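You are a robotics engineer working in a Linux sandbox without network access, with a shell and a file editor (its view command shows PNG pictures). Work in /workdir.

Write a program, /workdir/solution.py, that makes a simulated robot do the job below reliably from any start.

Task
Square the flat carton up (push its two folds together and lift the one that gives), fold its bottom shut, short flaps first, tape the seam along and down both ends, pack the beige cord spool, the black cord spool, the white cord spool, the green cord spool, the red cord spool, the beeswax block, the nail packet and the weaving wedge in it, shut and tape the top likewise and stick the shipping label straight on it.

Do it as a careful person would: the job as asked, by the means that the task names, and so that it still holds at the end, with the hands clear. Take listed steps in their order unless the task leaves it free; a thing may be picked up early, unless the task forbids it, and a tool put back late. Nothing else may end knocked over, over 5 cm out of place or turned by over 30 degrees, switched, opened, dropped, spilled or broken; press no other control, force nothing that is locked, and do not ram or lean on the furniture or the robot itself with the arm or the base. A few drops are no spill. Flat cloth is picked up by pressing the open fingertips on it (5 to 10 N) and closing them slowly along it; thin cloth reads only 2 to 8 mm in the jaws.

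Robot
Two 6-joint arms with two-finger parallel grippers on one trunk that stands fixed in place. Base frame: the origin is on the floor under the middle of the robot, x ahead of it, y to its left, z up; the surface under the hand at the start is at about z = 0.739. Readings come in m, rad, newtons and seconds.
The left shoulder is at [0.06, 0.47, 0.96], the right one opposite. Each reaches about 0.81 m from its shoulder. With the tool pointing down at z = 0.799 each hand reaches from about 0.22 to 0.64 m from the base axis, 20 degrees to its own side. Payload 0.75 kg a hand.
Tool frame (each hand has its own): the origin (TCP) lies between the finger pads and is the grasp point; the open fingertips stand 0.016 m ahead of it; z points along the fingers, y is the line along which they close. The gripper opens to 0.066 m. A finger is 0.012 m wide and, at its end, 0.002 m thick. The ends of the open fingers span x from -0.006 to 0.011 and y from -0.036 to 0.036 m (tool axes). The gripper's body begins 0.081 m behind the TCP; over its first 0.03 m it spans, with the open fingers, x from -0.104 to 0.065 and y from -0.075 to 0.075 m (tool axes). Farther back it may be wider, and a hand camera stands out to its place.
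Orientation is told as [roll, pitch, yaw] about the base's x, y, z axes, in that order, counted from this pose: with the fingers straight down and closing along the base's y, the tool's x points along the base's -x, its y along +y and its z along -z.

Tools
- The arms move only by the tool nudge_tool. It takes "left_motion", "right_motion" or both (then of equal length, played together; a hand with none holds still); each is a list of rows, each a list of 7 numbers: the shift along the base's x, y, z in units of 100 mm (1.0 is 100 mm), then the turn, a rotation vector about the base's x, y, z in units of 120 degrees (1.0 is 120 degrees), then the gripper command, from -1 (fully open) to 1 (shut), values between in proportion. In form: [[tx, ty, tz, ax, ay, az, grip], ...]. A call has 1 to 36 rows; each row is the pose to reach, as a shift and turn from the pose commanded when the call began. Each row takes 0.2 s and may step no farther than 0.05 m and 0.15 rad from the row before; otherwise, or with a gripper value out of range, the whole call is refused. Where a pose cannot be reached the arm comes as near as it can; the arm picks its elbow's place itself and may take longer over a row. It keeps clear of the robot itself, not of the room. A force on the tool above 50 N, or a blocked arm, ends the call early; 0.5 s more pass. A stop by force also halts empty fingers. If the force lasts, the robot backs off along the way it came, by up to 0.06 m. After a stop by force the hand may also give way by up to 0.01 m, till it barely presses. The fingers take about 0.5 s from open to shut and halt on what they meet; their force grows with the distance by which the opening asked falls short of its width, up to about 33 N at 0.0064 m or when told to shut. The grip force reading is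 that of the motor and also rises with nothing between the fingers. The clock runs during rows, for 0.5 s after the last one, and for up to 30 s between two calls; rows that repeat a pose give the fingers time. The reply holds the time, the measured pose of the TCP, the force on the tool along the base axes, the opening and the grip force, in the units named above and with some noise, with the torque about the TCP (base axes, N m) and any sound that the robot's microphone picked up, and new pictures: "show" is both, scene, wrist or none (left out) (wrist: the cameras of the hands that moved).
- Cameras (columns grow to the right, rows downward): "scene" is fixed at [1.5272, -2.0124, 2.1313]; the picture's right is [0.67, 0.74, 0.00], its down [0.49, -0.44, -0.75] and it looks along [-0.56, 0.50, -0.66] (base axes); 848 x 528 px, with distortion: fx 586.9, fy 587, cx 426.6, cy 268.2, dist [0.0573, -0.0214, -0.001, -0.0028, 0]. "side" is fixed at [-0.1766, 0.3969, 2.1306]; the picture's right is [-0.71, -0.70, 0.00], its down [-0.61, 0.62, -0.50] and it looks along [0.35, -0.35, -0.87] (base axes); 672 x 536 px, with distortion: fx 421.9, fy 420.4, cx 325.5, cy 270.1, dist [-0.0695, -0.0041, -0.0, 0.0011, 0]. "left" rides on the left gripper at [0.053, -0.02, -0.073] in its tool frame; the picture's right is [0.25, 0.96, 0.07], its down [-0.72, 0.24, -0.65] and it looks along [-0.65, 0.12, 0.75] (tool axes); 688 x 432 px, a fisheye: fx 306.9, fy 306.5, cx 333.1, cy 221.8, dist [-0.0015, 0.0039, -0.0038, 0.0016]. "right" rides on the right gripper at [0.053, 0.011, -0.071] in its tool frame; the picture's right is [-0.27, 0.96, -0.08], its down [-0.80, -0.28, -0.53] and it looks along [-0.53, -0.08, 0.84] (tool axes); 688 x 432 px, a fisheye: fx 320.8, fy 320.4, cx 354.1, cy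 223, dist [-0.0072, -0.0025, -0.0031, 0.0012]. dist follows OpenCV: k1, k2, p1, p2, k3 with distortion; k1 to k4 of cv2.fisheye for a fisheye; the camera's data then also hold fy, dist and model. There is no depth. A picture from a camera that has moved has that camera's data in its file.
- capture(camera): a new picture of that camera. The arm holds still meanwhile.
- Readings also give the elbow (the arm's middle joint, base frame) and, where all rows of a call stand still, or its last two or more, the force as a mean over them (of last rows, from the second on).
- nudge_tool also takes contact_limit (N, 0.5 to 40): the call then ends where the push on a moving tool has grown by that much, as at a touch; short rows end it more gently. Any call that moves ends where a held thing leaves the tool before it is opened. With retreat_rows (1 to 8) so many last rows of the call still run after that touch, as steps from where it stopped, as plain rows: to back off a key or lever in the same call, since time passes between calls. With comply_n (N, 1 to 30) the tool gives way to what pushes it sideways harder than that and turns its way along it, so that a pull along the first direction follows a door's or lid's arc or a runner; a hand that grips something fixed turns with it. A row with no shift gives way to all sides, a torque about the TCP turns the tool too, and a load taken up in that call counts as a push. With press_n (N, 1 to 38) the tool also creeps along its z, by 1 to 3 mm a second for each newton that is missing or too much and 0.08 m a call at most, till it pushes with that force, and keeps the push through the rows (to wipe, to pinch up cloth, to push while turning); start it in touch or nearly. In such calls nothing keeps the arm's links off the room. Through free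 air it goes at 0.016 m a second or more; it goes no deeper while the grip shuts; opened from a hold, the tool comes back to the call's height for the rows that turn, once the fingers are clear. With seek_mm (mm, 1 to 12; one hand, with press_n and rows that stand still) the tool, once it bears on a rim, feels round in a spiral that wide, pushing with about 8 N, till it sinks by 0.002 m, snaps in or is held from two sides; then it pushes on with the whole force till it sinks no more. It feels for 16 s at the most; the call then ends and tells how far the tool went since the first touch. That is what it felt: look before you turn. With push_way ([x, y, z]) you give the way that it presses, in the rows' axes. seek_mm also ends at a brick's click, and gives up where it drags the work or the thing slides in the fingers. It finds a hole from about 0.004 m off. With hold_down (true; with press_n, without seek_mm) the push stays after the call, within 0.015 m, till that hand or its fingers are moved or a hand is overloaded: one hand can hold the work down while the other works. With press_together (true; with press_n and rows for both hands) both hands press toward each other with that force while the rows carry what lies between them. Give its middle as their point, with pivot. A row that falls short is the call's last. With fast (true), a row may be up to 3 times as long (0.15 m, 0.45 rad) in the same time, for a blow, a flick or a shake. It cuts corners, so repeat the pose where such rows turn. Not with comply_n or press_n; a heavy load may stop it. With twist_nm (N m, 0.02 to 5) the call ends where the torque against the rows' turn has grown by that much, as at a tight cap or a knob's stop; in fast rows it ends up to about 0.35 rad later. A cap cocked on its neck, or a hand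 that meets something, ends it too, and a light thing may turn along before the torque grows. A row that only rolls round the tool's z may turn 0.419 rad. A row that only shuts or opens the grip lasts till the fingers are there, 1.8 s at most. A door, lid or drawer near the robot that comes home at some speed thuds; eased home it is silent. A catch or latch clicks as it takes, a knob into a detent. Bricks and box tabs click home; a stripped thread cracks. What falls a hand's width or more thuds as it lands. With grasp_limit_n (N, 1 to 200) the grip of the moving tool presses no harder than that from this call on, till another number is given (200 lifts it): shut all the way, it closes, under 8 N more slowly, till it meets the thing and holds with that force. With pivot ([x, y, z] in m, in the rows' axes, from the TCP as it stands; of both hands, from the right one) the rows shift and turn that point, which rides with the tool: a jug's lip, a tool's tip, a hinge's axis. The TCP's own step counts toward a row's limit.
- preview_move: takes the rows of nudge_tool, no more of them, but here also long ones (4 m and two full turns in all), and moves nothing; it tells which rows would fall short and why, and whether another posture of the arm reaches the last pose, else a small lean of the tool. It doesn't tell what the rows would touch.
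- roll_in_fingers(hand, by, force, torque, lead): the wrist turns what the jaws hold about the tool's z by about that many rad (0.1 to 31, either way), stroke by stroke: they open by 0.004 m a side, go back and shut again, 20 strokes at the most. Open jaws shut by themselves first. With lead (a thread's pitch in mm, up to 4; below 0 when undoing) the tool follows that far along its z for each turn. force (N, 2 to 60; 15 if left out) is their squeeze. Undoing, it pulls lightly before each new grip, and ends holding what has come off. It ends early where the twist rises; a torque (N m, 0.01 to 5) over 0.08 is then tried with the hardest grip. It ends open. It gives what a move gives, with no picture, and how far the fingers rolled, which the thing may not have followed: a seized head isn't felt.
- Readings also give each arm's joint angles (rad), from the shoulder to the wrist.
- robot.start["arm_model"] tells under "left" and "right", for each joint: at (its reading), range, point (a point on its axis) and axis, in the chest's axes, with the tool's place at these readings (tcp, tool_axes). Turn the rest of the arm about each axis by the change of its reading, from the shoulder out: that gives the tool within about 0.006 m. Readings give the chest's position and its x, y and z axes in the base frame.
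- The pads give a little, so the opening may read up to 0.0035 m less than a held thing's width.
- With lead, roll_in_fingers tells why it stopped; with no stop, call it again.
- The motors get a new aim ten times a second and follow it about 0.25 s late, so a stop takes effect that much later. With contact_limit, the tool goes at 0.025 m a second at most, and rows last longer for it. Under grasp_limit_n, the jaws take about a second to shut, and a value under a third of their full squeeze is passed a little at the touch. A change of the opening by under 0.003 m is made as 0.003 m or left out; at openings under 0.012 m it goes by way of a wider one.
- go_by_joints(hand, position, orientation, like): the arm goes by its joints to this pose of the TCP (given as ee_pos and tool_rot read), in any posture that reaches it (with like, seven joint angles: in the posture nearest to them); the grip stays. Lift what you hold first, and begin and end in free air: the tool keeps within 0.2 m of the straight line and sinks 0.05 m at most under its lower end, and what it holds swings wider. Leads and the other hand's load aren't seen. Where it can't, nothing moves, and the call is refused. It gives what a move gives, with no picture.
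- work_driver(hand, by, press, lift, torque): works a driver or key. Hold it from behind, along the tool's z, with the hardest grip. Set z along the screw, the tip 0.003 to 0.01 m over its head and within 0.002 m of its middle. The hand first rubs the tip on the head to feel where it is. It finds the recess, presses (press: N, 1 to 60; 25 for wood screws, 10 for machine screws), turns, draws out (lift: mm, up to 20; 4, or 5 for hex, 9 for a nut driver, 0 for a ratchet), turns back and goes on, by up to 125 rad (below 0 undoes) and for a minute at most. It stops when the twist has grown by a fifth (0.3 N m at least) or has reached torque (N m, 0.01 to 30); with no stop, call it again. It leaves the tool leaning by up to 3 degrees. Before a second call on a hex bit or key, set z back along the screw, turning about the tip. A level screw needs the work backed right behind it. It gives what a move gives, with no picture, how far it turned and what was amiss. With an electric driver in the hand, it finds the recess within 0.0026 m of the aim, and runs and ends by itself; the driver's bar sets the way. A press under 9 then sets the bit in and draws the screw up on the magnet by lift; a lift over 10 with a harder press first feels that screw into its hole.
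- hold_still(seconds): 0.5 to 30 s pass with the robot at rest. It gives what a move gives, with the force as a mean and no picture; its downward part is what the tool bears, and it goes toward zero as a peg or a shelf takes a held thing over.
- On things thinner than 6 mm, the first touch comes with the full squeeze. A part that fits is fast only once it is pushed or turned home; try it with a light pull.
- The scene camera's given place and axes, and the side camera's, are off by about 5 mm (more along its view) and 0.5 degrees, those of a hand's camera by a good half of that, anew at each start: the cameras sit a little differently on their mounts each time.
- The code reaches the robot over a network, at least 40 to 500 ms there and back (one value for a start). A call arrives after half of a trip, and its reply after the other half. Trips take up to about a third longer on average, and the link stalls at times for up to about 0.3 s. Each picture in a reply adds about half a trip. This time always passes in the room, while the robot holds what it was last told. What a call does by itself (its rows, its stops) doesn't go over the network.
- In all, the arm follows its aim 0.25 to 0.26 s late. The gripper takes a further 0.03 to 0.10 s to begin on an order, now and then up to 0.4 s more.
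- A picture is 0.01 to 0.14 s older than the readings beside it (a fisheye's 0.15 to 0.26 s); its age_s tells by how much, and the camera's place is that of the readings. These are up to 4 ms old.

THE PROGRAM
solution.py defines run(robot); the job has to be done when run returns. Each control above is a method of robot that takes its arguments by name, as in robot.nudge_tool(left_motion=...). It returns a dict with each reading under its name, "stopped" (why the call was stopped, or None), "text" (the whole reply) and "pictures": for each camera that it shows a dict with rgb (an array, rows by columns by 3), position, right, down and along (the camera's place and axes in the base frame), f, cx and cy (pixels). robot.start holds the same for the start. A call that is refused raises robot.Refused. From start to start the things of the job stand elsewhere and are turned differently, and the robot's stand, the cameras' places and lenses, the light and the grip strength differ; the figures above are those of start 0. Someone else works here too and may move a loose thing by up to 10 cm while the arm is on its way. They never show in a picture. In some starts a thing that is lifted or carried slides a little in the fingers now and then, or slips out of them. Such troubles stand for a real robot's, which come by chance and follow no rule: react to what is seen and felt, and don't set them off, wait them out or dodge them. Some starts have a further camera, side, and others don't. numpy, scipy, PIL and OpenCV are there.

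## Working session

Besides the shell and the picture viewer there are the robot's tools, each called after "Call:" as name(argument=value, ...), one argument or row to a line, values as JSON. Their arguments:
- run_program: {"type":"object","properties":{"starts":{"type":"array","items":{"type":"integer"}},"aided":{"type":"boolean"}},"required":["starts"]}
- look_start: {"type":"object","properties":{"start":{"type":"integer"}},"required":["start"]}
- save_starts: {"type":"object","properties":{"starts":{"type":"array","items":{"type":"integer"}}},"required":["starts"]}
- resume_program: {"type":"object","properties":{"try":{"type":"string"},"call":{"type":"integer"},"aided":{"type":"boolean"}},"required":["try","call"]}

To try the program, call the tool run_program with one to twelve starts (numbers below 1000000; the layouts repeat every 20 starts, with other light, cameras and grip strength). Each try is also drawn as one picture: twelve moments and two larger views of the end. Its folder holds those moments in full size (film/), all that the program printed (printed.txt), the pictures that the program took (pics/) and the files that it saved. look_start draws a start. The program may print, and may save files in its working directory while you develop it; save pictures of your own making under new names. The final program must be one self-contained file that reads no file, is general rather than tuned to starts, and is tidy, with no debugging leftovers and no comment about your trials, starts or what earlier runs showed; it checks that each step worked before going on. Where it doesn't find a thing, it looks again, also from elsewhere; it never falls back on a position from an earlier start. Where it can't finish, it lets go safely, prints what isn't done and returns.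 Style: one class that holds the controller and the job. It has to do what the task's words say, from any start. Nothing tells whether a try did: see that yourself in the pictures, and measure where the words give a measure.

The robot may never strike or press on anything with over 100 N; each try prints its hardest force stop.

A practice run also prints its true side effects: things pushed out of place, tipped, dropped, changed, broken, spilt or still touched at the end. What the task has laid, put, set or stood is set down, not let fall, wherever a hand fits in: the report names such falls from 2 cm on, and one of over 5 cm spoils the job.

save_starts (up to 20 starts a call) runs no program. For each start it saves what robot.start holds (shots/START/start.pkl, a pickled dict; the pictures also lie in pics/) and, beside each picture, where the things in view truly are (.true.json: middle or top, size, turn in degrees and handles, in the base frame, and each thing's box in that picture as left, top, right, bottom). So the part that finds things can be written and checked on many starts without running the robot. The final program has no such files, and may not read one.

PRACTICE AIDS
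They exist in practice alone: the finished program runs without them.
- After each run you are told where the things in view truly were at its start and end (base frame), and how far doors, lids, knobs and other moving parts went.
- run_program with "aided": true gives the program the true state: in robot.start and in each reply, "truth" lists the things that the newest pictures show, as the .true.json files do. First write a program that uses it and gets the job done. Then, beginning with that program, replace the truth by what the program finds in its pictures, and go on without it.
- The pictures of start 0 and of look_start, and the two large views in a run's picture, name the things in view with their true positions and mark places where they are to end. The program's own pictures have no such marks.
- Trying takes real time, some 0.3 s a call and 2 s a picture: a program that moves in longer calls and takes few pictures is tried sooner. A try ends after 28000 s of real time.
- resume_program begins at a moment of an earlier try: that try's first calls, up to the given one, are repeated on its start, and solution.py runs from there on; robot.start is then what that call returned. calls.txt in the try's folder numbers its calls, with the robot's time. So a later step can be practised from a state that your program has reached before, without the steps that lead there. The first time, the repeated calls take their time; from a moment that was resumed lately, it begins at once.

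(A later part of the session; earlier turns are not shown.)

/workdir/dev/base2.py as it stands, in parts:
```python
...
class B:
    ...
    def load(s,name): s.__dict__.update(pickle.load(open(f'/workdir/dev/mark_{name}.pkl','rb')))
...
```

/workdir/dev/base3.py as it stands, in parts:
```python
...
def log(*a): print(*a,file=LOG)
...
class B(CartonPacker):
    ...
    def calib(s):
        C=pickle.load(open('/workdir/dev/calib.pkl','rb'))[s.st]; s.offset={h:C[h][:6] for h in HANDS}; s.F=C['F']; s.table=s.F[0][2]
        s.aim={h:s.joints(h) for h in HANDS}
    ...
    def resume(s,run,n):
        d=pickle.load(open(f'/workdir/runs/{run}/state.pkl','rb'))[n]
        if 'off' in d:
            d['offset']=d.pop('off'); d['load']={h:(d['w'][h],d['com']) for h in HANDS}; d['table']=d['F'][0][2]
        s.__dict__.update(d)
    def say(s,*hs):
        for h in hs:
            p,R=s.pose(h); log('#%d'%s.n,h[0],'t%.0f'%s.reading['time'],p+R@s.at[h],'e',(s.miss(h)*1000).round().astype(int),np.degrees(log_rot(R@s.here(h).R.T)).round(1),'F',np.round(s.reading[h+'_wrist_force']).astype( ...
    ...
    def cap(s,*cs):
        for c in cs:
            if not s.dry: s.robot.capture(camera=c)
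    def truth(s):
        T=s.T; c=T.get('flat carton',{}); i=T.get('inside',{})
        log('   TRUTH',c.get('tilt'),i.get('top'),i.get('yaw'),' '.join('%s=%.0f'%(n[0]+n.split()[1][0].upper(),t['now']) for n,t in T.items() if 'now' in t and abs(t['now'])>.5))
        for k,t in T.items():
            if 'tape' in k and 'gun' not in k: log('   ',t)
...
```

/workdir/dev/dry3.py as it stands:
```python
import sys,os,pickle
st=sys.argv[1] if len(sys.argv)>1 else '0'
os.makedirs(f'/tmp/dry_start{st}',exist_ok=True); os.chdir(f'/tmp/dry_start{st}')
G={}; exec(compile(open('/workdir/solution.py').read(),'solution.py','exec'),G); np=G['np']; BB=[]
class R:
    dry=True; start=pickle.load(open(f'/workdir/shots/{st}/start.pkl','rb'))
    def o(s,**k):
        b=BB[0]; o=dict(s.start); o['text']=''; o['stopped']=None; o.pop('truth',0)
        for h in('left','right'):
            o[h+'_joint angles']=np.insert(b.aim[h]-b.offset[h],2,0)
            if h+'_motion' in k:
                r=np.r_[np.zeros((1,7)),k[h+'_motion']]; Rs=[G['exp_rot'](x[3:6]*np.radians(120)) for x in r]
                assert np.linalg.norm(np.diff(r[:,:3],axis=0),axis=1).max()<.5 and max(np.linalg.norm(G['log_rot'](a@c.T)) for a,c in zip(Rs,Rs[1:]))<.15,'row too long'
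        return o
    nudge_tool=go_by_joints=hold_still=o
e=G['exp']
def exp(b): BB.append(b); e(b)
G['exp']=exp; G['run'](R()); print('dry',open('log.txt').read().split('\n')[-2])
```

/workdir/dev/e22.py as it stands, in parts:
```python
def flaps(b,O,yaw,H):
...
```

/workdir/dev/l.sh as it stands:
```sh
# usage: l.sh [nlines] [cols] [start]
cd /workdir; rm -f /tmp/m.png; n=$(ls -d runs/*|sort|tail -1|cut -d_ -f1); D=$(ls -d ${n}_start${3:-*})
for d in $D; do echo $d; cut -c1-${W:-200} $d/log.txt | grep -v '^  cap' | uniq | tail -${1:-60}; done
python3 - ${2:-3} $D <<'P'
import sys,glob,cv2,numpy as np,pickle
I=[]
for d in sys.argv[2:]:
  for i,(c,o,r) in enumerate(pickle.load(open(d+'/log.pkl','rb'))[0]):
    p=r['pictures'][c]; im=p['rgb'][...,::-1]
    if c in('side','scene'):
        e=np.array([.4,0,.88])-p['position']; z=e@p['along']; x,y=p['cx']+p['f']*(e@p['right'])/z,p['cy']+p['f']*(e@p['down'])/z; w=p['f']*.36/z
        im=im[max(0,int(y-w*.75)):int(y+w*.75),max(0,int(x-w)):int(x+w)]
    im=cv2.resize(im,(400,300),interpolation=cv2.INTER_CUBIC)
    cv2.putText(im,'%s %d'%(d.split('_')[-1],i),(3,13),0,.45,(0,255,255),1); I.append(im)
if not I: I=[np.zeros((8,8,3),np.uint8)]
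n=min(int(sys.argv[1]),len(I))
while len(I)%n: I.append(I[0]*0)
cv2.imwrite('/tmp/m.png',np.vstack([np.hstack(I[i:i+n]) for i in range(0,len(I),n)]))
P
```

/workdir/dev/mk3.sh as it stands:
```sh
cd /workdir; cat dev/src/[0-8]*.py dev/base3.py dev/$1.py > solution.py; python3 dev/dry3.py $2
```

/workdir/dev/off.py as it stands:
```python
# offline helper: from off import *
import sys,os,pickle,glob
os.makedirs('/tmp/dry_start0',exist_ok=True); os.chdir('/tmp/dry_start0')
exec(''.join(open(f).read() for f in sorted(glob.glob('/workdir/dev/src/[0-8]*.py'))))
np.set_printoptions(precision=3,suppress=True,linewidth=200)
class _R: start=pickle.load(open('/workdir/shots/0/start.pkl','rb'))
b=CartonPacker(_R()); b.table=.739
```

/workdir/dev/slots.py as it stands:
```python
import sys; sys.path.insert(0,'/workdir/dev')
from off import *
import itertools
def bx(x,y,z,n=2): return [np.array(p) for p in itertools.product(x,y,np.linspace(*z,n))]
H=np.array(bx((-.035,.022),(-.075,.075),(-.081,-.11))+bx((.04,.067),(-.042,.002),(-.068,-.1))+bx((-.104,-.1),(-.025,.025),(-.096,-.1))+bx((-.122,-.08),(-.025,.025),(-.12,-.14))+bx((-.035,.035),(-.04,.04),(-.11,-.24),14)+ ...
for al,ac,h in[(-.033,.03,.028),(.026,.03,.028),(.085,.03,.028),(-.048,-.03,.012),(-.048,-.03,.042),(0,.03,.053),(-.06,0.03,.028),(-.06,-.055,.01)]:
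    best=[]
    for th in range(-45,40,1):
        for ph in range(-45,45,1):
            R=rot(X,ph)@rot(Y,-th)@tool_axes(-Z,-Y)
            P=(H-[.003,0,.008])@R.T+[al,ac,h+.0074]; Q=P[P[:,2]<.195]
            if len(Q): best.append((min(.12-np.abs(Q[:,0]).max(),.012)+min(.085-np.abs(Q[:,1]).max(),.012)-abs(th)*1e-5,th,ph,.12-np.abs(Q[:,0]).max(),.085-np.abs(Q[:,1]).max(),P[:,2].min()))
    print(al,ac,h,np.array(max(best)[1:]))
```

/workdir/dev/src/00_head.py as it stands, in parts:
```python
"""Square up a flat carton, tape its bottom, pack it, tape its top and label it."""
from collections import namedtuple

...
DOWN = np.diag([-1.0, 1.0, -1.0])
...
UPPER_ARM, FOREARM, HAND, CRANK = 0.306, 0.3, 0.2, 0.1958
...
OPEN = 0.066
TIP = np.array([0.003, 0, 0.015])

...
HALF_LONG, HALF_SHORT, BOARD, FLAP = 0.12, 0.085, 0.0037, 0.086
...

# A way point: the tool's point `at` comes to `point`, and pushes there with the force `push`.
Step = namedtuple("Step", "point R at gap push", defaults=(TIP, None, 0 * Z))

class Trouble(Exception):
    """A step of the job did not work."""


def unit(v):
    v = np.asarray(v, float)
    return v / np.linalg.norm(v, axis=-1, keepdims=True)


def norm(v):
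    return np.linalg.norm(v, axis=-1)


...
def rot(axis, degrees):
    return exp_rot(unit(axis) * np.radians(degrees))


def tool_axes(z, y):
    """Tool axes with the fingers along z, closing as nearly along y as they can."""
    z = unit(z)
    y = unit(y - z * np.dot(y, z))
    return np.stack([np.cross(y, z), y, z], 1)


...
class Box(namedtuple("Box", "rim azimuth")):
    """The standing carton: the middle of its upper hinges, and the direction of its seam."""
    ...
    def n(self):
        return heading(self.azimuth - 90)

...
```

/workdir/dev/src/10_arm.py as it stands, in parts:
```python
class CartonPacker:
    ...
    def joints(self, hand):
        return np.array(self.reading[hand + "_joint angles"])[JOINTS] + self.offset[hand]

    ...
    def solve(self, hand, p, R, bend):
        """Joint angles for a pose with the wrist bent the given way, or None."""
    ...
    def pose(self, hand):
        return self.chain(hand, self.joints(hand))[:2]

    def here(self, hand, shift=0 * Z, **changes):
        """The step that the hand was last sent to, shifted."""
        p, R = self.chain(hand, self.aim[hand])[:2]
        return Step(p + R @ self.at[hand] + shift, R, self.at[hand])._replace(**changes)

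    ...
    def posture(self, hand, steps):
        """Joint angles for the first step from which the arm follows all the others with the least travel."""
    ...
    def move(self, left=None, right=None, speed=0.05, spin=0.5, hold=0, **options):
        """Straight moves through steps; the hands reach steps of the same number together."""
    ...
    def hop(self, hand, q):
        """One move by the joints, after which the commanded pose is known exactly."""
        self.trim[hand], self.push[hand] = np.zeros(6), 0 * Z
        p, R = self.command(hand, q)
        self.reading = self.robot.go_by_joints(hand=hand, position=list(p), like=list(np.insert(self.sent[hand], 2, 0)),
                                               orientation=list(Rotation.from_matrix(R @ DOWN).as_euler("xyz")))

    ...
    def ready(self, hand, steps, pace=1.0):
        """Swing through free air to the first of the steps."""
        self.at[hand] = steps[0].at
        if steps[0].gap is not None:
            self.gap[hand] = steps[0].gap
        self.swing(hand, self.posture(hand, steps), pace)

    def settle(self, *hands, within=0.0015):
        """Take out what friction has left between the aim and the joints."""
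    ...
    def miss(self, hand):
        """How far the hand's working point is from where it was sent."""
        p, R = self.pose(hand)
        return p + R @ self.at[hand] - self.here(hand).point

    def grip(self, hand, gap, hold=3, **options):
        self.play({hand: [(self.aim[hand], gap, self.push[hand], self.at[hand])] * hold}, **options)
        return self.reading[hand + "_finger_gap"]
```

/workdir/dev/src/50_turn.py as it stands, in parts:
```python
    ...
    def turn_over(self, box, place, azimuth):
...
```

View /tmp/m.png

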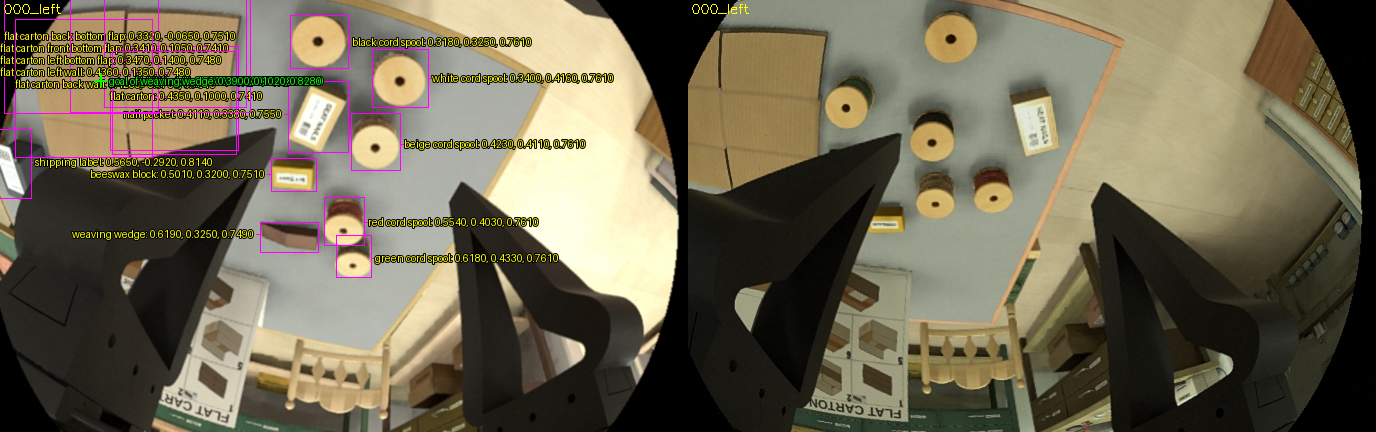

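```bash
cd /workdir && python3 - <<'E'
s=open('dev/src/00_head.py').read()
s=s.replace('''# A way point''','''# Where the goods go: along and across the seam, the good that bears this one, and the hand's lean between the flaps.
SLOTS = {"beige cord spool": (-0.052, -0.03, None, -27), "black cord spool": (-0.034, 0.03, None, -20),
         "white cord spool": (0.087, -0.03, None, 26), "green cord spool": (0.087, 0.03, None, 26),
         "red cord spool": (0.026, 0.03, None, 0), "beeswax block": (0.018, -0.03, None, -3),
         "nail packet": (0.018, -0.03, "beeswax block", -3), "weaving wedge": (0.056, 0.03, "red cord spool", 12)}

# A way point''').replace('''

class Trouble''','''Good = namedtuple("Good", "name foot azimuth length width height")


class Trouble''',1).replace('TIP = np.array([0.003, 0, 0.015])','''TIP, PAD = np.array([0.003, 0, 0.015]), np.array([0.003, 0, 0.008])
CAMERA_CORNERS = np.array([[x, y, z] for x, z in ((0.066, -0.068), (-0.104, -0.096)) for y in (-0.04, 0, 0.025)])''')
open('dev/src/00_head.py','w').write(s)
E
cat > dev/src/70_pack.py <<'E'
    # ------------------------------------------------------------------ packing

    def clearance(self, points, goods):
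        """The least distance from any of the points to any of the goods."""
        least = 1.0
        for good in goods:
            local = np.abs((points - good.foot) @ rot(Z, good.azimuth))
            if "spool" in good.name:
                local[:, :2] = np.c_[norm(local[:, :2]), 0 * local[:, 0]]
            least = min(least, norm(np.maximum(local - [good.length / 2, good.width / 2, good.height], 0)).min())
        return least

    def grasp_steps(self, good, others, height, lean):
        """The way to a good that leaves the hand most room, leaning about as it will in the carton."""
        point, gap = good.foot + height * Z, min(OPEN, good.width + 0.02)
        outward = unit((point - self.shoulder["left"]) * [1, 1, 0])
        fingers = [[x, side * (gap / 2 + 0.003 + 0.38 * back), 0.015 - back]
                   for side in (1, -1) for back in (0, 0.02, 0.04) for x in (0.01 + 0.3 * back, -0.005 - 0.5 * back)]
        choices = []
        for turn in range(0, 360, 15 if "spool" in good.name else 180):
            for reach in (0, 8, 16, 24, 32):
                R = rot(np.cross(outward, Z), reach) @ rot(Z, good.azimuth + turn) @ rot(Y, np.clip(lean, -20, 20)) @ DOWN
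                room = self.clearance(point + (np.r_[fingers, CAMERA_CORNERS] - PAD) @ R.T, others)
                choices.append((min(room, 0.012) - 0.0004 * reach - 0.002 * R[:, 0] @ outward, R))
        for _, R in sorted(choices, key=lambda choice: -choice[0]):
            steps = [Step(point + up * Z, R, PAD, gap) for up in (0.1, 0.04, 0)]
            if norm(steps[0].point - (HAND + PAD[2]) * R[:, 2] - self.shoulder["left"]) < 0.58:
                with suppress(Trouble):
                    self.posture("left", steps)
                    return steps
        raise Trouble(f"the {good.name} is out of reach")

    def pack(self, good, others, box, floor):
        along, across, _, lean = SLOTS[good.name]
        height = good.height - 0.017 if "spool" in good.name else max(0.01, good.height - 0.013)
        grasp = self.grasp_steps(good, others, height, lean)
        R = rot(box.s, -600 * across) @ rot(box.n, lean) @ tool_axes(-Z, box.n)
        point = box.point(along, across, floor + height + 0.15 * good.width - box.rim[2])
        above = Step(point * [1, 1, 0] + (box.rim[2] + FLAP + 0.055) * Z, R, PAD)
        between = Step(box.point(0.17, 0.03, FLAP + 0.07), R, PAD)
        self.ready("left", grasp)
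        self.move(left=grasp[1], speed=0.1)
        self.settle("left")
        self.move(left=grasp[2])
        self.grip("left", 0, hold=6, grasp_limit_n=12)
        self.move(left=grasp[0]._replace(gap=None), speed=0.08)
        self.ready("left", [between, above, above._replace(point=point)])
        self.move(left=above, speed=0.15)
        self.settle("left")
        self.move(left=above._replace(point=point + 0.02 * Z), speed=0.08)
        self.move(left=above._replace(point=point), speed=0.03)
        self.grip("left", min(OPEN, good.width + 0.008))
        self.move(left=[above, between], speed=0.12)

E
sed -i 's/^from collections import namedtuple/from collections import namedtuple\nfrom contextlib import suppress/' dev/src/00_head.py
cat > dev/g2.py <<'E'
def tbox(b,h,dry):
    b.cap('scene')
    if b.dry: return Box(np.array([*dry[:2],b.table+h]),dry[2])
    i=b.T['inside']; b.truth(); return Box(np.array([*i['top'][:2],b.table+h]),(i['yaw']-60)%180+60)
def tgoods(b):
    import json,glob; T={}
    for f in glob.glob(f'/workdir/shots/{b.st}/pics/*.true.json'):
        for t in json.load(open(f))['things']: T[t['name']]=t
    return [Good(n,np.array([*T[n]['centre'][:2],b.table]),T[n]['yaw'],*T[n]['size']) for n in SLOTS]
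def inbox(b):
    if 'inside' not in b.T: return
    i=b.T['inside']; box=Box(np.array([*i['top'][:2],b.table]),(i['yaw']-60)%180+60)
    log('  ',i['top'][:2],i['yaw'],*['%s(%d,%d,%d;%d)'%(n[:3],*(np.array([box.s,box.n,Z])@(b.T[n]['centre']-box.rim)*1000),b.T[n]['tilt']) for n in SLOTS if n in b.T and b.T[n]['centre'][1]<.2])
E
cat dev/g2.py - > dev/f13.py <<'E'
def exp(b):
    b.resume('054_start0',109); box=Box(np.array([.38,-.01,b.table+.1869]),114)
    b.turn_over(box,(.365,.055),118); b.move(right=b.here('right',-.15*Y),speed=.15); box=tbox(b,.1047,(.365,.055,118))
    G=tgoods(b); H={g.name:g.height for g in G}
    for i,g in enumerate(G):
        b.pack(g,G[i+1:],box,b.table+.008+H.get(SLOTS[g.name][2],0)); inbox(b)
        if i in(4,7): b.cap('left'); inbox(b)
    b.cap('side')
E
sed -n '105,111p' runs/054_start0/calls.txt; sh dev/mk3.sh f13
```

```text
105 314.5 s nudge_tool
106 317.0 s nudge_tool
107 317.4 s capture
108 323.4 s nudge_tool
109 331.6 s nudge_tool
110 333.8 s nudge_tool
111 336.3 s nudge_tool
dry END 205
```

```bash
cd /workdir && sed -i "s/'054_start0',109/'054_start0',107/" dev/f13.py; sh dev/mk3.sh f13
```

```text
dry END 204
```

Call:
resume_program(
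  try="054_start0",
  call=107,
  aided=true,
)

```text
start 0: the program ran to its end; ended at 655 s after 142 calls; force stops 0; side effects: beeswax block was let fall 4 cm into its place; picture: runs/055_start0/film.png
truly, at the start (base frame, m): flat carton middle [0.435, 0.1, 0.741], turned -93.0 degrees; beige cord spool middle [0.423, 0.411, 0.761], turned -72.0 degrees; flat carton inside top [0.39, 0.102, 0.828], turned -93.0 degrees; black cord spool middle [0.318, 0.325, 0.761], turned -52.0 degrees; white cord spool middle [0.34, 0.416, 0.761], turned 34.0 degrees; green cord spool middle [0.618, 0.433, 0.761], turned 58.0 degrees; red cord spool middle [0.554, 0.403, 0.761], turned 98.0 degrees; beeswax block middle [0.501, 0.32, 0.751], turned -81.0 degrees; nail packet middle [0.411, 0.338, 0.755], turned -13.0 degrees; weaving wedge middle [0.619, 0.325, 0.749], turned -83.0 degrees; shipping label middle [0.565, -0.292, 0.814], turned -93.0 degrees; flat carton back bottom flap middle [0.332, -0.065, 0.751], turned to 0.0 degrees (shut 90.0, open 0.0); flat carton front bottom flap middle [0.341, 0.105, 0.741], turned to 0.0 degrees (shut 90.0, open 0.0); flat carton left bottom flap middle [0.347, 0.14, 0.748], turned to 0.0 degrees (shut 90.0, open 0.0); flat carton back wall middle [0.426, -0.07, 0.751], turned to 178.0 degrees (shut 90.0, open 0.0); flat carton left wall middle [0.436, 0.135, 0.748], turned to 2.0 degrees (shut 90.0, open 0.0)
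truly, at the end (base frame, m): flat carton middle [0.449, 0.086, 0.791], turned -65.0 degrees; beige cord spool middle [0.357, -0.014, 0.769], turned -114.0 degrees; flat carton inside top [0.37, 0.05, 0.747], turned -65.0 degrees; black cord spool middle [0.419, 0.038, 0.768], turned -89.0 degrees; white cord spool middle [0.299, 0.119, 0.769], turned -15.0 degrees; red cord spool middle [0.368, 0.093, 0.772], turned -151.0 degrees; nail packet middle [0.329, 0.063, 0.783], turned -59.0 degrees; shipping label middle [0.565, -0.293, 0.814], turned -93.0 degrees; flat carton left top flap middle [0.319, 0.161, 0.881], turned to -1.4 degrees (shut 90.0, open 0.0); flat carton front top flap middle [0.45, 0.087, 0.885], turned to -1.3 degrees (shut 90.0, open 0.0); flat carton left wall middle [0.32, 0.16, 0.791], turned to 89.6 degrees (shut 90.0, open 0.0); flat carton back top flap middle [0.291, 0.013, 0.885], turned to -1.2 degrees (shut 90.0, open 0.0); flat carton right top flap middle [0.421, -0.061, 0.881], turned to 0.0 degrees (shut 90.0, open 0.0); flat carton back wall middle [0.292, 0.013, 0.791], turned to 90.4 degrees (shut 90.0, open 0.0); label feeder middle [0.59, -0.294, 0.777], turned -93.0 degrees; red tape gun middle [0.417, -0.401, 0.768], turned 6.0 degrees
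truly, parts that move: flat carton back bottom flap turns from 90 (shut) to 0 (open) degrees: 0 at the start, 0 to 90.3 on the way, 90 at the end; flat carton front bottom flap turns from 90 (shut) to 0 (open) degrees: 0 at the start, 0 to 90.2 on the way, 90 at the end; flat carton left bottom flap turns from 90 (shut) to 0 (open) degrees: 0 at the start, 0 to 90 on the way, 89.7 at the end; flat carton back wall turns from 90 (shut) to 0 (open) degrees: 178 at the start, 90.4 to 178 on the way, 90.4 at the end; flat carton left wall turns from 90 (shut) to 0 (open) degrees: 2 at the start, 2 to 89.6 on the way, 89.6 at the end; flat carton right bottom flap turns from 90 (shut) to 0 (open) degrees: 90 at the start, 89.8 to 90 on the way, 89.8 at the end; flat carton right wall turns from 90 (shut) to 0 (open) degrees: 89.6 at the start, 89.6 to 89.6 on the way, 89.6 at the end; flat carton right top flap turns from 90 (shut) to 0 (open) degrees: 0 at the start, 0 to 0 on the way, 0 at the end
```

```bash
cd /workdir && sh dev/l.sh 50 2
```

```text
runs/055_start0
   TRUTH 90 [0.367, 0.051, 0.747] -64.0 lT=1 lW=90
   [0.368, 0.052] -64.0 bei(-52,-34,30;0)
   [0.364, 0.048] -64.0 bei(-51,-36,30;0) bla(-27,40,29;6)
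   [0.361, 0.055] -65.0 bei(-52,-36,30;0) bla(-28,39,29;6) whi(91,-31,30;0)
   [0.36, 0.055] -65.0 bei(-52,-36,30;0) bla(-27,40,29;6) whi(92,-35,30;0) gre(79,39,30;0)
   [0.362, 0.046] -66.0 bei(-53,-35,30;0) bla(-34,39,29;8) whi(91,-33,30;0) gre(90,42,30;0) red(36,1,33;88)
   [0.37, 0.05] -65.0 bei(-52,-38,30;0) bla(-31,39,29;7) whi(92,-35,30;0) gre(89,41,30;0) red(39,8,33;90) bee(4,-49,17;4)
   [0.37, 0.05] -65.0 bei(-52,-38,30;0) bla(-31,39,29;7) whi(92,-35,30;0) gre(90,42,30;0) red(41,15,33;90) bee(4,-49,17;3) nai(27,-31,45;28)
   [0.37, 0.05] -65.0 bei(-52,-38,30;0) bla(-31,39,29;7) whi(92,-35,30;0) gre(90,42,30;0) red(39,16,33;90) bee(4,-50,17;6) nai(29,-31,44;30) wea(35,50,47;57)
END 249
```

View /tmp/m.png

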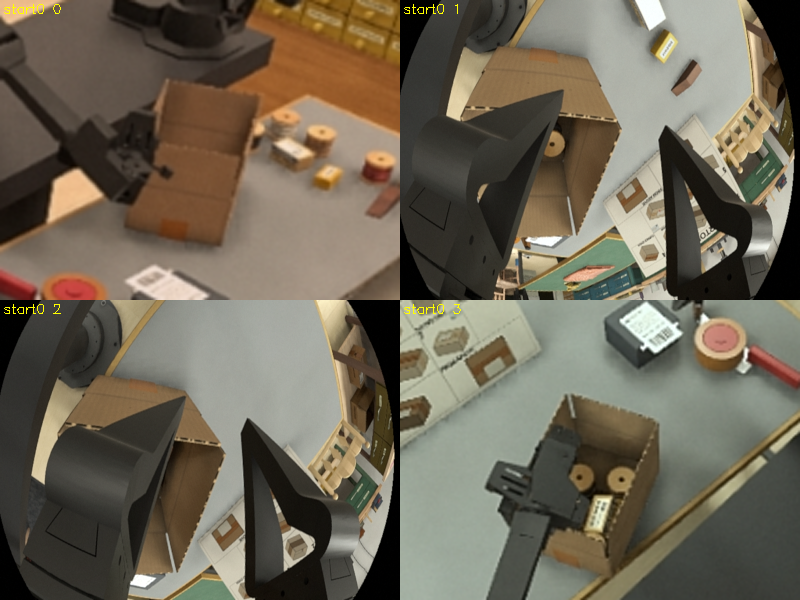

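```bash
cd /workdir; sed -i 's/^for al,ac,h in.*/for al,ac,h in[(-.083,.04,.035),(-.083,-.04,.035),(-.04,0,.028),(.008,.04,.03),(.008,-.04,.03),(.078,-.048,.018),(.074,0,.018),(.064,0,.042),(.074,.045,.02)]:/' dev/slots.py; python3 dev/slots.py; grep -n capture runs/055_start0/calls.txt | head -3
```

```text
-0.083 0.04 0.035 [-38.     27.      0.017   0.004   0.043]
-0.083 -0.04 0.035 [-38.    -27.      0.017   0.004   0.042]
-0.04 0 0.028 [-19.      0.      0.013   0.01    0.083]
0.008 0.04 0.03 [-4.    23.     0.012  0.009  0.066]
0.008 -0.04 0.03 [ -4.    -23.      0.012   0.009   0.066]
0.078 -0.048 0.018 [ 23.    -27.      0.013   0.001   0.033]
0.074 0 0.018 [21.     0.     0.013  0.01   0.066]
0.064 0 0.042 [14.     0.     0.012  0.01   0.096]
0.074 0.045 0.02 [20.    26.     0.012  0.004  0.038]
15:15 72.0 s capture
17:17 79.2 s capture
20:20 83.4 s capture
```

```bash
cd /workdir && python3 - <<'E'
s=open('dev/src/00_head.py').read()
a=s.index('SLOTS = '); z=s.index('\n# A way point')
s=s[:a]+'''SLOTS = {"beige cord spool": (-0.08, -0.039, None, -36), "black cord spool": (-0.08, 0.039, None, -36),
         "white cord spool": (0.086, -0.039, None, 27), "green cord spool": (0.086, 0.039, None, 27),
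         "red cord spool": (0.02, 0.04, None, 0), "beeswax block": (-0.035, 0.005, None, -18),
         "nail packet": (0.003, -0.04, None, -7), "weaving wedge": (0.002, -0.041, "nail packet", -7)}
'''+s[z:]
open('dev/src/00_head.py','w').write(s)
s=open('dev/src/70_pack.py').read()
a=s.index('    def pack(')
s=s[:a].replace('np.clip(lean, -20, 20)','np.clip(lean, -28, 22)')+'''    def slot(self, box, name, height, share=1.0):
        """The hand over a good's place, leaning so that its body stays midway between the flaps."""
        along, across, _, lean = SLOTS[name]
        R = rot(box.s, -590 * across * share / np.cos(np.radians(0.8 * lean))) @ rot(box.n, lean * share) @ tool_axes(-Z, box.n)
        return Step(box.point(along * share, across * share, height - box.rim[2]), R, PAD)

    def pack(self, good, others, box, floor):
        height = good.height - 0.015 if "spool" in good.name else max(0.01, good.height - 0.013)
        grasp = self.grasp_steps(good, others, height, SLOTS[good.name][3])
        bottom = floor + height + 4 * abs(SLOTS[good.name][1]) * good.width
        above = self.slot(box, good.name, box.rim[2] + FLAP + 0.06, 0.6)
        down = [self.slot(box, good.name, bottom + up) for up in (0.1, 0.02, 0)]
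        between = above._replace(point=box.point(0.17, 0.03, FLAP + 0.07))
        self.ready("left", grasp)
        self.move(left=grasp[1], speed=0.1)
        self.settle("left")
        self.move(left=grasp[2])
        self.grip("left", 0, hold=6, grasp_limit_n=12)
        self.move(left=grasp[0]._replace(gap=None), speed=0.08)
        self.ready("left", [between, above] + down)
        self.move(left=[above, down[0]], speed=0.12)
        self.settle("left")
        self.move(left=down[1], speed=0.06)
        self.move(left=down[2], speed=0.03)
        self.say("left")
        self.grip("left", min(OPEN, good.width + 0.008))
        self.move(left=[down[0], above, between], speed=0.12)

'''
open('dev/src/70_pack.py','w').write(s)
E
grep capture runs/055_start0/calls.txt | tail -4;  cat dev/g2.py - > dev/f14.py <<'E'
def exp(b):
    b.resume('055_start0',117); box=Box(np.array([.367,.051,b.table+.1047]),116)
    G=tgoods(b); H={g.name:g.height for g in G}
    for i,g in enumerate(G):
        b.pack(g,G[i+1:],box,b.table+.006+H.get(SLOTS[g.name][2],0)); inbox(b)
    b.move(left=Step(box.point(0,0,.13),tool_axes(-Z-.4*box.s,box.n),gap=OPEN),speed=.12); b.cap('left'); inbox(b)
E
sh dev/mk3.sh f14
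```

```text
117 361.1 s capture
199 541.4 s capture
248 653.7 s capture
249 654.3 s capture
dry FAIL #132 [('exp', 17), ('exp', 529), ('pack', 439), ('move', 254), ('line', 192)] Trouble('the left wrist cannot follow the way to [0.318 0.325 0.869]')
```

```bash
cd /workdir && cat > /tmp/a.py <<'E'
import sys; sys.path.insert(0,'/workdir/dev')
from off import *
exec(open('/workdir/dev/g2.py').read()); b.st=0
G=tgoods(b)
for i,g in enumerate(G):
    S=b.grasp_steps(g,G[i+1:],.03,SLOTS[g.name][3]); print(g.name,S[0].R[:,2],S[0].R[:,0])
    for s in S[::2]: print('   ',b.solve('left',s.point-s.R@s.at,s.R,1),b.solve('left',s.point-s.R@s.at,s.R,-1))
E
python3 /tmp/a.py
```

```text
beige cord spool [ 0.418 -0.213 -0.883] [-0.787  0.401 -0.469]
    [ 0.057  0.004  2.323  0.498  0.407 -0.833] [ 0.057  0.004  2.323 -2.644 -0.407  2.309]
    [ 0.057  0.323  2.381  1.647  0.191 -2.019] [ 0.057  0.323  2.381 -1.494 -0.191  1.123]
black cord spool [ 0.435 -0.176 -0.883] [-0.819  0.331 -0.469]
    [ 0.572 -0.23   2.584 -0.285  0.318  0.438] [ 0.572 -0.23   2.584  2.857 -0.318 -2.704]
    [ 0.572  0.201  2.657 -2.72   0.216  2.895] [ 0.572  0.201  2.657  0.422 -0.216 -0.246]
white cord spool [-0.368  0.071 -0.927] [-0.91   0.177  0.375]
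    [ 0.191  0.225  1.984 -0.     1.317 -0.001] None
    [ 0.191  0.463  2.041 -0.     1.022 -0.001] None
green cord spool [ 0.274  0.255 -0.927] [0.678 0.632 0.375]
    [ 0.183  0.637  1.291 -0.364  1.008 -2.045] [ 0.183  0.637  1.291  2.778 -1.008  1.097]
    [ 0.183  0.802  1.352 -0.433  0.8   -1.934] [ 0.183  0.802  1.352  2.709 -0.8    1.208]
red cord spool [ 0.  0. -1.] [-0.993  0.122  0.   ]
    [ 0.135  0.597  1.305 -0.     1.239  0.013] None
    [ 0.135  0.753  1.385 -0.     1.003  0.013] None
beeswax block [ 0.048 -0.305 -0.951] [-0.149  0.939 -0.309]
    [ 0.204  0.419  1.646  0.352  0.992 -1.391] [ 0.204  0.419  1.646 -2.789 -0.992  1.751]
    [ 0.204  0.61   1.709  0.435  0.757 -1.518] [ 0.204  0.61   1.709 -2.707 -0.757  1.624]
nail packet [ 0.119 -0.027 -0.993] [-0.967  0.223 -0.122]
    [ 0.368  0.16   2.018 -0.023  0.844  0.156] None
    [ 0.368  0.395  2.093 -0.034  0.533  0.169] None
weaving wedge [ 0.148 -0.156 -0.977] [-0.101  0.98  -0.171]
    [ 0.215  0.752  1.041  0.131  1.172 -1.281] [ 0.215  0.752  1.041 -3.011 -1.172  1.86 ]
    [ 0.215  0.89   1.129  0.149  0.948 -1.317] [ 0.215  0.89   1.129 -2.993 -0.948  1.824]
```

```bash
cd /workdir && python3 - <<'E'
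s=open('dev/src/70_pack.py').read()
a=s.index('        choices = []'); z=s.index('    def slot(')
s=s[:a]+'''        choices = []
        for turn, reach, share in product(range(0, 360, 15 if "spool" in good.name else 180), range(0, 33, 8), (0.8, 0.4, 0)):
            R = rot(np.cross(outward, Z), reach) @ rot(Z, good.azimuth + turn) @ rot(Y, share * lean) @ DOWN
            steps = [Step(point + up * Z, R, PAD, gap) for up in (0.1, 0.04, 0)]
            angles = [self.solve("left", step.point - R @ PAD, R, 1) for step in steps]
            if all(q is not None and q[4] > 0.3 and q[2] > 0.75 and abs(q[5]) < 2.8 for q in angles):
                room = self.clearance(point + (np.r_[fingers, CAMERA_CORNERS] - PAD) @ R.T, others)
                choices.append((min(room, 0.012) - 0.0004 * reach + 0.0003 * share * abs(lean) - 0.001 * abs(angles[0][5]), steps))
        if not choices:
            raise Trouble(f"the {good.name} is out of reach")
        return max(choices, key=lambda choice: choice[0])[1]

'''+s[z:]
open('dev/src/70_pack.py','w').write(s)
E
sed -i 's/^from contextlib import suppress/&\nfrom itertools import product/' dev/src/00_head.py; sh dev/mk3.sh f14
```

```text
dry END 206
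```

Call:
resume_program(
  try="055_start0",
  call=117,
  aided=true,
)

```text
start 0: the program ran to its end; ended at 497 s after 58 calls; force stops 0; side effects: none; picture: runs/056_start0/film.png
truly, at the start (base frame, m): flat carton middle [0.435, 0.1, 0.741], turned -93.0 degrees; beige cord spool middle [0.423, 0.411, 0.761], turned -72.0 degrees; flat carton inside top [0.39, 0.102, 0.828], turned -93.0 degrees; black cord spool middle [0.318, 0.325, 0.761], turned -52.0 degrees; white cord spool middle [0.34, 0.416, 0.761], turned 34.0 degrees; green cord spool middle [0.618, 0.433, 0.761], turned 58.0 degrees; red cord spool middle [0.554, 0.403, 0.761], turned 98.0 degrees; beeswax block middle [0.501, 0.32, 0.751], turned -81.0 degrees; nail packet middle [0.411, 0.338, 0.755], turned -13.0 degrees; weaving wedge middle [0.619, 0.325, 0.749], turned -83.0 degrees; shipping label middle [0.565, -0.292, 0.814], turned -93.0 degrees; flat carton back bottom flap middle [0.332, -0.065, 0.751], turned to 0.0 degrees (shut 90.0, open 0.0); flat carton front bottom flap middle [0.341, 0.105, 0.741], turned to 0.0 degrees (shut 90.0, open 0.0); flat carton left bottom flap middle [0.347, 0.14, 0.748], turned to 0.0 degrees (shut 90.0, open 0.0); flat carton back wall middle [0.426, -0.07, 0.751], turned to 178.0 degrees (shut 90.0, open 0.0); flat carton left wall middle [0.436, 0.135, 0.748], turned to 2.0 degrees (shut 90.0, open 0.0)
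truly, at the end (base frame, m): flat carton middle [0.444, 0.089, 0.791], turned -65.0 degrees; black cord spool middle [0.455, -0.004, 0.769], turned -134.0 degrees; white cord spool middle [0.289, 0.115, 0.769], turned -13.0 degrees; green cord spool middle [0.62, 0.433, 0.761], turned 57.0 degrees; red cord spool middle [0.554, 0.403, 0.761], turned 98.0 degrees; beeswax block middle [0.501, 0.32, 0.751], turned -81.0 degrees; nail packet middle [0.411, 0.338, 0.755], turned -13.0 degrees; weaving wedge middle [0.619, 0.325, 0.749], turned -83.0 degrees; shipping label middle [0.565, -0.293, 0.814], turned -93.0 degrees; flat carton right top flap middle [0.417, -0.058, 0.881], turned to 0.0 degrees (shut 90.0, open 0.0); label feeder middle [0.59, -0.294, 0.777], turned -93.0 degrees; red tape gun middle [0.417, -0.401, 0.768], turned 6.0 degrees; flat carton right wall middle [0.417, -0.058, 0.791], turned to 89.6 degrees (shut 90.0, open 0.0); flat carton back top flap middle [0.287, 0.015, 0.885], turned to 0.4 degrees (shut 90.0, open 0.0); flat carton right bottom flap middle [0.399, -0.019, 0.745], turned to 89.9 degrees (shut 90.0, open 0.0); flat carton front top flap middle [0.444, 0.089, 0.885], turned to 0.1 degrees (shut 90.0, open 0.0)
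truly, parts that move: flat carton back bottom flap turns from 90 (shut) to 0 (open) degrees: 0 at the start, 0 to 90.2 on the way, 90.2 at the end; flat carton front bottom flap turns from 90 (shut) to 0 (open) degrees: 0 at the start, 0 to 90.2 on the way, 90.1 at the end; flat carton left bottom flap turns from 90 (shut) to 0 (open) degrees: 0 at the start, 0 to 90 on the way, 89.9 at the end; flat carton back wall turns from 90 (shut) to 0 (open) degrees: 178 at the start, 90.4 to 178 on the way, 90.4 at the end; flat carton left wall turns from 90 (shut) to 0 (open) degrees: 2 at the start, 2 to 89.6 on the way, 89.6 at the end; flat carton right bottom flap turns from 90 (shut) to 0 (open) degrees: 90 at the start, 89.9 to 90 on the way, 89.9 at the end; flat carton right wall turns from 90 (shut) to 0 (open) degrees: 89.6 at the start, 89.6 to 89.6 on the way, 89.6 at the end; flat carton right top flap turns from 90 (shut) to 0 (open) degrees: 0 at the start, 0 to 0 on the way, 0 at the end
```

```bash
cd /workdir && sh dev/l.sh 50 2; cp runs/056_start0/c00_left.png /tmp/m.png
```

```text
runs/056_start0
#130 l t392 [ 0.369 -0.04   0.794] e [ 2 -2 10] [-0.7 -0.9 -0.4] F [-3  4  2] gap52 q [ 0.9  0.8  1.5 -2.1 -0.6  2.2]
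#146 l t432 [ 0.441 -0.008  0.799] e [ 4 -4 15] [-1.2 -1.   0.2] F [-2  3  3] gap54 q [ 1.   0.7  1.5 -1.2  0.3  0.8]
#165 l t473 [0.297 0.111 0.787] e [ 3 -1  4] [-0.  -0.7  0.1] F [-4  4  1] gap52 q [ 0.9  0.9  1.1  0.2  1.7 -0.4]
   TEXT #175: stopped in row 6 (left hand): the held thing left the tool; the commanded pose is now the measured one
FAIL #175 [('exp', 528), ('pack', 438), ('move', 263), ('play', 247)] Trouble('stopped in row 6 (left hand): the held thing left the tool; the commanded pose is now the measured one')
cp: cannot stat 'runs/056_start0/c00_left.png': No such file or directory
```

View /tmp/m.png

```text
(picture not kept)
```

```bash
cd /workdir; python3 - <<'E'
s=open('dev/src/70_pack.py').read()
s=s.replace('self.move(left=down[2], speed=0.03)','self.move(left=down[2]._replace(push=-2 * Z), speed=0.03, hold=1)')
open('dev/src/70_pack.py','w').write(s)
E
cat dev/g2.py - > dev/f14.py <<'E'
def exp(b):
    b.resume('056_start0',175); box=Box(np.array([.366,.052,b.table+.1047]),115)
    b.aim['left']=b.joints('left'); b.sent['left']=b.aim['left']-b.offset['left']; b.trim['left']=np.zeros(6)
    b.move(left=b.here('left',.03*Z,gap=OPEN))
    G=tgoods(b); H={g.name:g.height for g in G}
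    for i,g in list(enumerate(G))[3:]:
        b.pack(g,G[i+1:],box,b.table+.006+H.get(SLOTS[g.name][2],0)); inbox(b)
    b.move(left=Step(box.point(0,0,.13),tool_axes(-Z-.4*box.s,box.n),gap=OPEN),speed=.12); b.cap('left'); inbox(b)
E
sh dev/mk3.sh f14
```

```text
dry END 232
```

Call:
resume_program(
  try="056_start0",
  call=175,
  aided=true,
)

```text
start 0: the program ran to its end; ended at 622 s after 57 calls; force stops 0; side effects: white cord spool was let fall 4 cm into its place; picture: runs/057_start0/film.png
truly, at the start (base frame, m): flat carton middle [0.435, 0.1, 0.741], turned -93.0 degrees; beige cord spool middle [0.423, 0.411, 0.761], turned -72.0 degrees; flat carton inside top [0.39, 0.102, 0.828], turned -93.0 degrees; black cord spool middle [0.318, 0.325, 0.761], turned -52.0 degrees; white cord spool middle [0.34, 0.416, 0.761], turned 34.0 degrees; green cord spool middle [0.618, 0.433, 0.761], turned 58.0 degrees; red cord spool middle [0.554, 0.403, 0.761], turned 98.0 degrees; beeswax block middle [0.501, 0.32, 0.751], turned -81.0 degrees; nail packet middle [0.411, 0.338, 0.755], turned -13.0 degrees; weaving wedge middle [0.619, 0.325, 0.749], turned -83.0 degrees; shipping label middle [0.565, -0.292, 0.814], turned -93.0 degrees; flat carton back bottom flap middle [0.332, -0.065, 0.751], turned to 0.0 degrees (shut 90.0, open 0.0); flat carton front bottom flap middle [0.341, 0.105, 0.741], turned to 0.0 degrees (shut 90.0, open 0.0); flat carton left bottom flap middle [0.347, 0.14, 0.748], turned to 0.0 degrees (shut 90.0, open 0.0); flat carton back wall middle [0.426, -0.07, 0.751], turned to 178.0 degrees (shut 90.0, open 0.0); flat carton left wall middle [0.436, 0.135, 0.748], turned to 2.0 degrees (shut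 90.0, open 0.0)
truly, at the end (base frame, m): flat carton middle [0.449, 0.073, 0.791], turned -72.0 degrees; beige cord spool middle [0.341, -0.059, 0.769], turned -45.0 degrees; flat carton inside top [0.366, 0.047, 0.747], turned -72.0 degrees; black cord spool middle [0.448, -0.022, 0.769], turned -144.0 degrees; white cord spool middle [0.343, 0.416, 0.761], turned 33.0 degrees; green cord spool middle [0.375, 0.144, 0.769], turned 135.0 degrees; red cord spool middle [0.412, 0.09, 0.768], turned 45.0 degrees; beeswax block middle [0.389, 0.025, 0.758], turned 116.0 degrees; nail packet middle [0.411, 0.338, 0.755], turned -13.0 degrees; weaving wedge middle [0.619, 0.325, 0.749], turned -83.0 degrees; shipping label middle [0.565, -0.293, 0.814], turned -93.0 degrees; flat carton left top flap middle [0.329, 0.162, 0.881], turned to -0.0 degrees (shut 90.0, open 0.0); flat carton front top flap middle [0.449, 0.073, 0.885], turned to 0.1 degrees (shut 90.0, open 0.0); flat carton left wall middle [0.329, 0.162, 0.791], turned to 89.6 degrees (shut 90.0, open 0.0); flat carton right top flap middle [0.403, -0.07, 0.881], turned to 0.0 degrees (shut 90.0, open 0.0); flat carton back top flap middle [0.283, 0.019, 0.885], turned to -1.3 degrees (shut 90.0, open 0.0)
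truly, parts that move: flat carton back bottom flap turns from 90 (shut) to 0 (open) degrees: 0 at the start, 0 to 90.2 on the way, 90.1 at the end; flat carton front bottom flap turns from 90 (shut) to 0 (open) degrees: 0 at the start, 0 to 90.2 on the way, 90.1 at the end; flat carton left bottom flap turns from 90 (shut) to 0 (open) degrees: 0 at the start, 0 to 89.9 on the way, 89.9 at the end; flat carton back wall turns from 90 (shut) to 0 (open) degrees: 178 at the start, 90.4 to 178 on the way, 90.4 at the end; flat carton left wall turns from 90 (shut) to 0 (open) degrees: 2 at the start, 2 to 89.6 on the way, 89.6 at the end; flat carton left top flap turns from 90 (shut) to 0 (open) degrees: 1.1 at the start, -0 to 1.1 on the way, -0 at the end; flat carton right top flap turns from 90 (shut) to 0 (open) degrees: 0 at the start, 0 to 0 on the way, 0 at the end; flat carton back top flap turns from 90 (shut) to 0 (open) degrees: 0.4 at the start, -1.3 to 0.4 on the way, -1.3 at the end
```

```bash
cd /workdir && sh dev/l.sh 50 2; cp runs/057_start0/c00_left.png /tmp/m.png
```

```text
runs/057_start0
   TEXT #176: heard: thud
#191 l t527 [0.363 0.146 0.795] e [-2  0 12] [-1.5 -0.3  0.8] F [-2  3  1] gap52 q [ 1.   0.8  1.3 -0.4  1.5  0.1]
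   [0.366, 0.047] -72.0 bei(-93,-56,30;0) bla(-91,56,30;0) gre(88,38,30;0)
#210 l t568 [0.391 0.086 0.798] e [-3 -1 15] [-1.6  0.1  0.8] F [ 1 -1  2] gap52 q [ 1.   0.7  1.4 -0.5  1.   0.2]
   [0.366, 0.047] -72.0 bei(-93,-56,30;0) bla(-91,56,30;0) gre(88,38,30;0) red(25,56,29;6)
#229 l t614 [0.387 0.028 0.767] e [ 1  5 11] [-0.2 -0.9  1.2] F [ 1 -1  2] gap33 q [ 0.9  0.7  1.5 -0.   0.6 -0.2]
   [0.366, 0.047] -72.0 bei(-93,-56,30;0) bla(-90,56,30;0) gre(89,38,30;0) red(26,57,29;6) bee(-28,15,19;5)
FAIL #231 [('exp', 530), ('pack', 433), ('ready', 286), ('swing', 279), ('play', 242), ('f', 458), ('call', 68), ('_answer', 54)] Refused('row 1 steps farther than a row can; nothing moved')
cp: cannot stat 'runs/057_start0/c00_left.png': No such file or directory
```

View /tmp/m.png

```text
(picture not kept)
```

```bash
cd /workdir && cat > dev/st.py <<'E'
# st.py run hand a b : tracking
import sys; sys.path.insert(0,'/workdir/dev')
from off import *
S=pickle.load(open(f'/workdir/runs/{sys.argv[1]}/state.pkl','rb')); h=sys.argv[2]
for n in range(int(sys.argv[3]),int(sys.argv[4])+1):
    if n not in S: continue
    b.__dict__.update(S[n]); I=lambda v:(v*1000).round().astype(int)
    print(n,b.here(h).point,'e',I(b.miss(h)),'dq',I(b.joints(h)-b.aim[h]),'trim',I(b.trim[h]),'lead',I(b.lead[h])[:3],'g%d'%(b.reading[h+'_finger_gap']*1000))
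E
python3 dev/st.py 057_start0 left 213 231
```

```text
213 [0.501 0.32  0.85 ] e [ 2 -1 21] dq [-27 -20 -46  64  62 -49] trim [0 0 0 0 0 0] lead [-3 12 -8] g53
214 [0.501 0.32  0.79 ] e [ 2  0 23] dq [-27 -36 -29  64  57 -51] trim [0 0 0 0 0 0] lead [-3 12  8] g53
215 [0.501 0.32  0.79 ] e [-8 -4  2] dq [ -2 -11   9  40  17 -32] trim [ 27  30  29 -30 -30  30] lead [-3 12  8] g53
216 [0.501 0.32  0.79 ] e [-4  0 -3] dq [-1  6  0 12 10 -2] trim [ 28  41  19 -60 -47  60] lead [-3 12  8] g53
217 [0.501 0.32  0.79 ] e [-1  0 -3] dq [ 1  6  0 -2 -2  3] trim [ 29  36  19 -72 -57  62] lead [-3 12  8] g53
218 [0.501 0.32  0.79 ] e [-1  0 -3] dq [ 1  6  0 -2 -2 -1] trim [ 28  30  19 -71 -56  58] lead [-3 12  8] g53
219 [0.501 0.32  0.75 ] e [ 3 -3  4] dq [  1  -6  -5   3  -4 -12] trim [ 28  30  19 -71 -56  58] lead [-3 12  8] g53
220 [0.501 0.32  0.75 ] e [ 4 -3  3] dq [ 1 -5 -5  1 -9 -7] trim [ 28  30  19 -71 -56  58] lead [-3 12  8] g33
221 [0.501 0.32  0.85 ] e [ 7 -4  2] dq [  1  18 -38   1  12  -3] trim [ 28  30  19 -71 -56  58] lead [ -3 -12  -8] g33
222 [0.321 0.219 1.   ] e [ 2 -1 23] dq [ 26  13 -95 -55 108  50] trim [0 0 0 0 0 0] lead [  3 -12   8] g33
223 [0.385 0.022 0.857] e [ 1 -1 20] dq [ 16   4 -88 -54 129  57] trim [0 0 0 0 0 0] lead [ 1 12  8] g33
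224 [0.385 0.022 0.857] e [ 0  4 10] dq [  7   4 -51 -40  94  43] trim [-16  -4  30  30 -30 -30] lead [ 1 12  8] g33
225 [0.385 0.022 0.857] e [-1  7  0] dq [ -2   4 -16 -12  55  16] trim [-23  -8  60  60 -60 -60] lead [ 1 12  8] g33
226 [0.385 0.022 0.857] e [-2  6 -4] dq [-2  4  1 -2 27  3] trim [-21 -12  76  72 -90 -76] lead [ 1 12  8] g33
227 [0.385 0.022 0.857] e [ 0  3 -4] dq [-2  4  3 -2  5  5] trim [ -19  -16   75   74 -117  -79] lead [ 1 12  8] g33
228 [0.385 0.022 0.777] e [ 2  2 14] dq [ -2 -38  27 -13 -12  18] trim [ -19  -16   75   74 -117  -79] lead [ 1 12  8] g33
229 [0.385 0.022 0.757] e [ 1  5 11] dq [ -2 -36  33 -27  -8  36] trim [ -19  -16   75   74 -117  -79] lead [ 1 12  8] g33
230 [0.385 0.022 0.757] e [1 6 9] dq [ -2 -34  33 -28  -6  36] trim [ -19  -16   75   74 -117  -79] lead [ 1 12  8] g40
231 [0.321 0.219 1.   ] e [ 1 -6 12] dq [  8 -15 -18   8  -5  -8] trim [ -19  -16   75   74 -117  -79] lead [ -3 -12   8] g40
```

```bash
cd /workdir; cat dev/g2.py - > dev/f15.py <<'E'
def exp(b):
    b.calib(); b.hop('left',b.aim['left']); G=tgoods(b); log('hop',b.miss('left'))
    def rel(g):
        if g.name not in b.T: return None
        p,R=b.pose('left'); return ((R.T@(b.T[g.name]['centre']-p))*1000).round().astype(int),b.T[g.name]['tilt']
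    for F,dh in((12,.015),(30,.015),(20,.026)):
      for i in range(5):
        g=G[i]
        if g.name in b.T: g=G[i]=g._replace(foot=np.array([*b.T[g.name]['centre'][:2],b.table]))
        S=b.grasp_steps(g,G[:i]+G[i+1:],g.height-dh,SLOTS[g.name][3])
        try:
            b.ready('left',S); b.move(left=S[1],speed=.1); e=b.miss('left'); b.move(left=S[2]); e2=b.miss('left'); w=b.grip('left',0,hold=6,grasp_limit_n=F); r0=rel(g)
            b.move(left=S[0]._replace(gap=None),speed=.08); r1=rel(g)
            b.move(left=[b.here('left',-.06*X),b.here('left')],speed=.12,hold=5); r2=rel(g)
            log(F,dh,g.name[:3],(e*1000).round(),(e2*1000).round(),'w%.0f'%(w*1000),*(r0 or()),'|',*(r1 or()),'|',*(r2 or()))
            b.move(left=S[2]._replace(gap=None),speed=.08); b.grip('left',OPEN); b.move(left=S[0],speed=.12)
        except Trouble as x:
            log(F,dh,g.name,x,r0); b.move(left=b.here('left',.06*Z,gap=OPEN),hold=2); e=b.miss('left'); b.hop('left',b.aim['left']); log(e,b.miss('left'))
E
sh dev/mk3.sh f15; sh dev/mk3.sh f15 3;  sh dev/mk3.sh f15 11
```

```text
dry END 136
dry END 136
dry END 136
```

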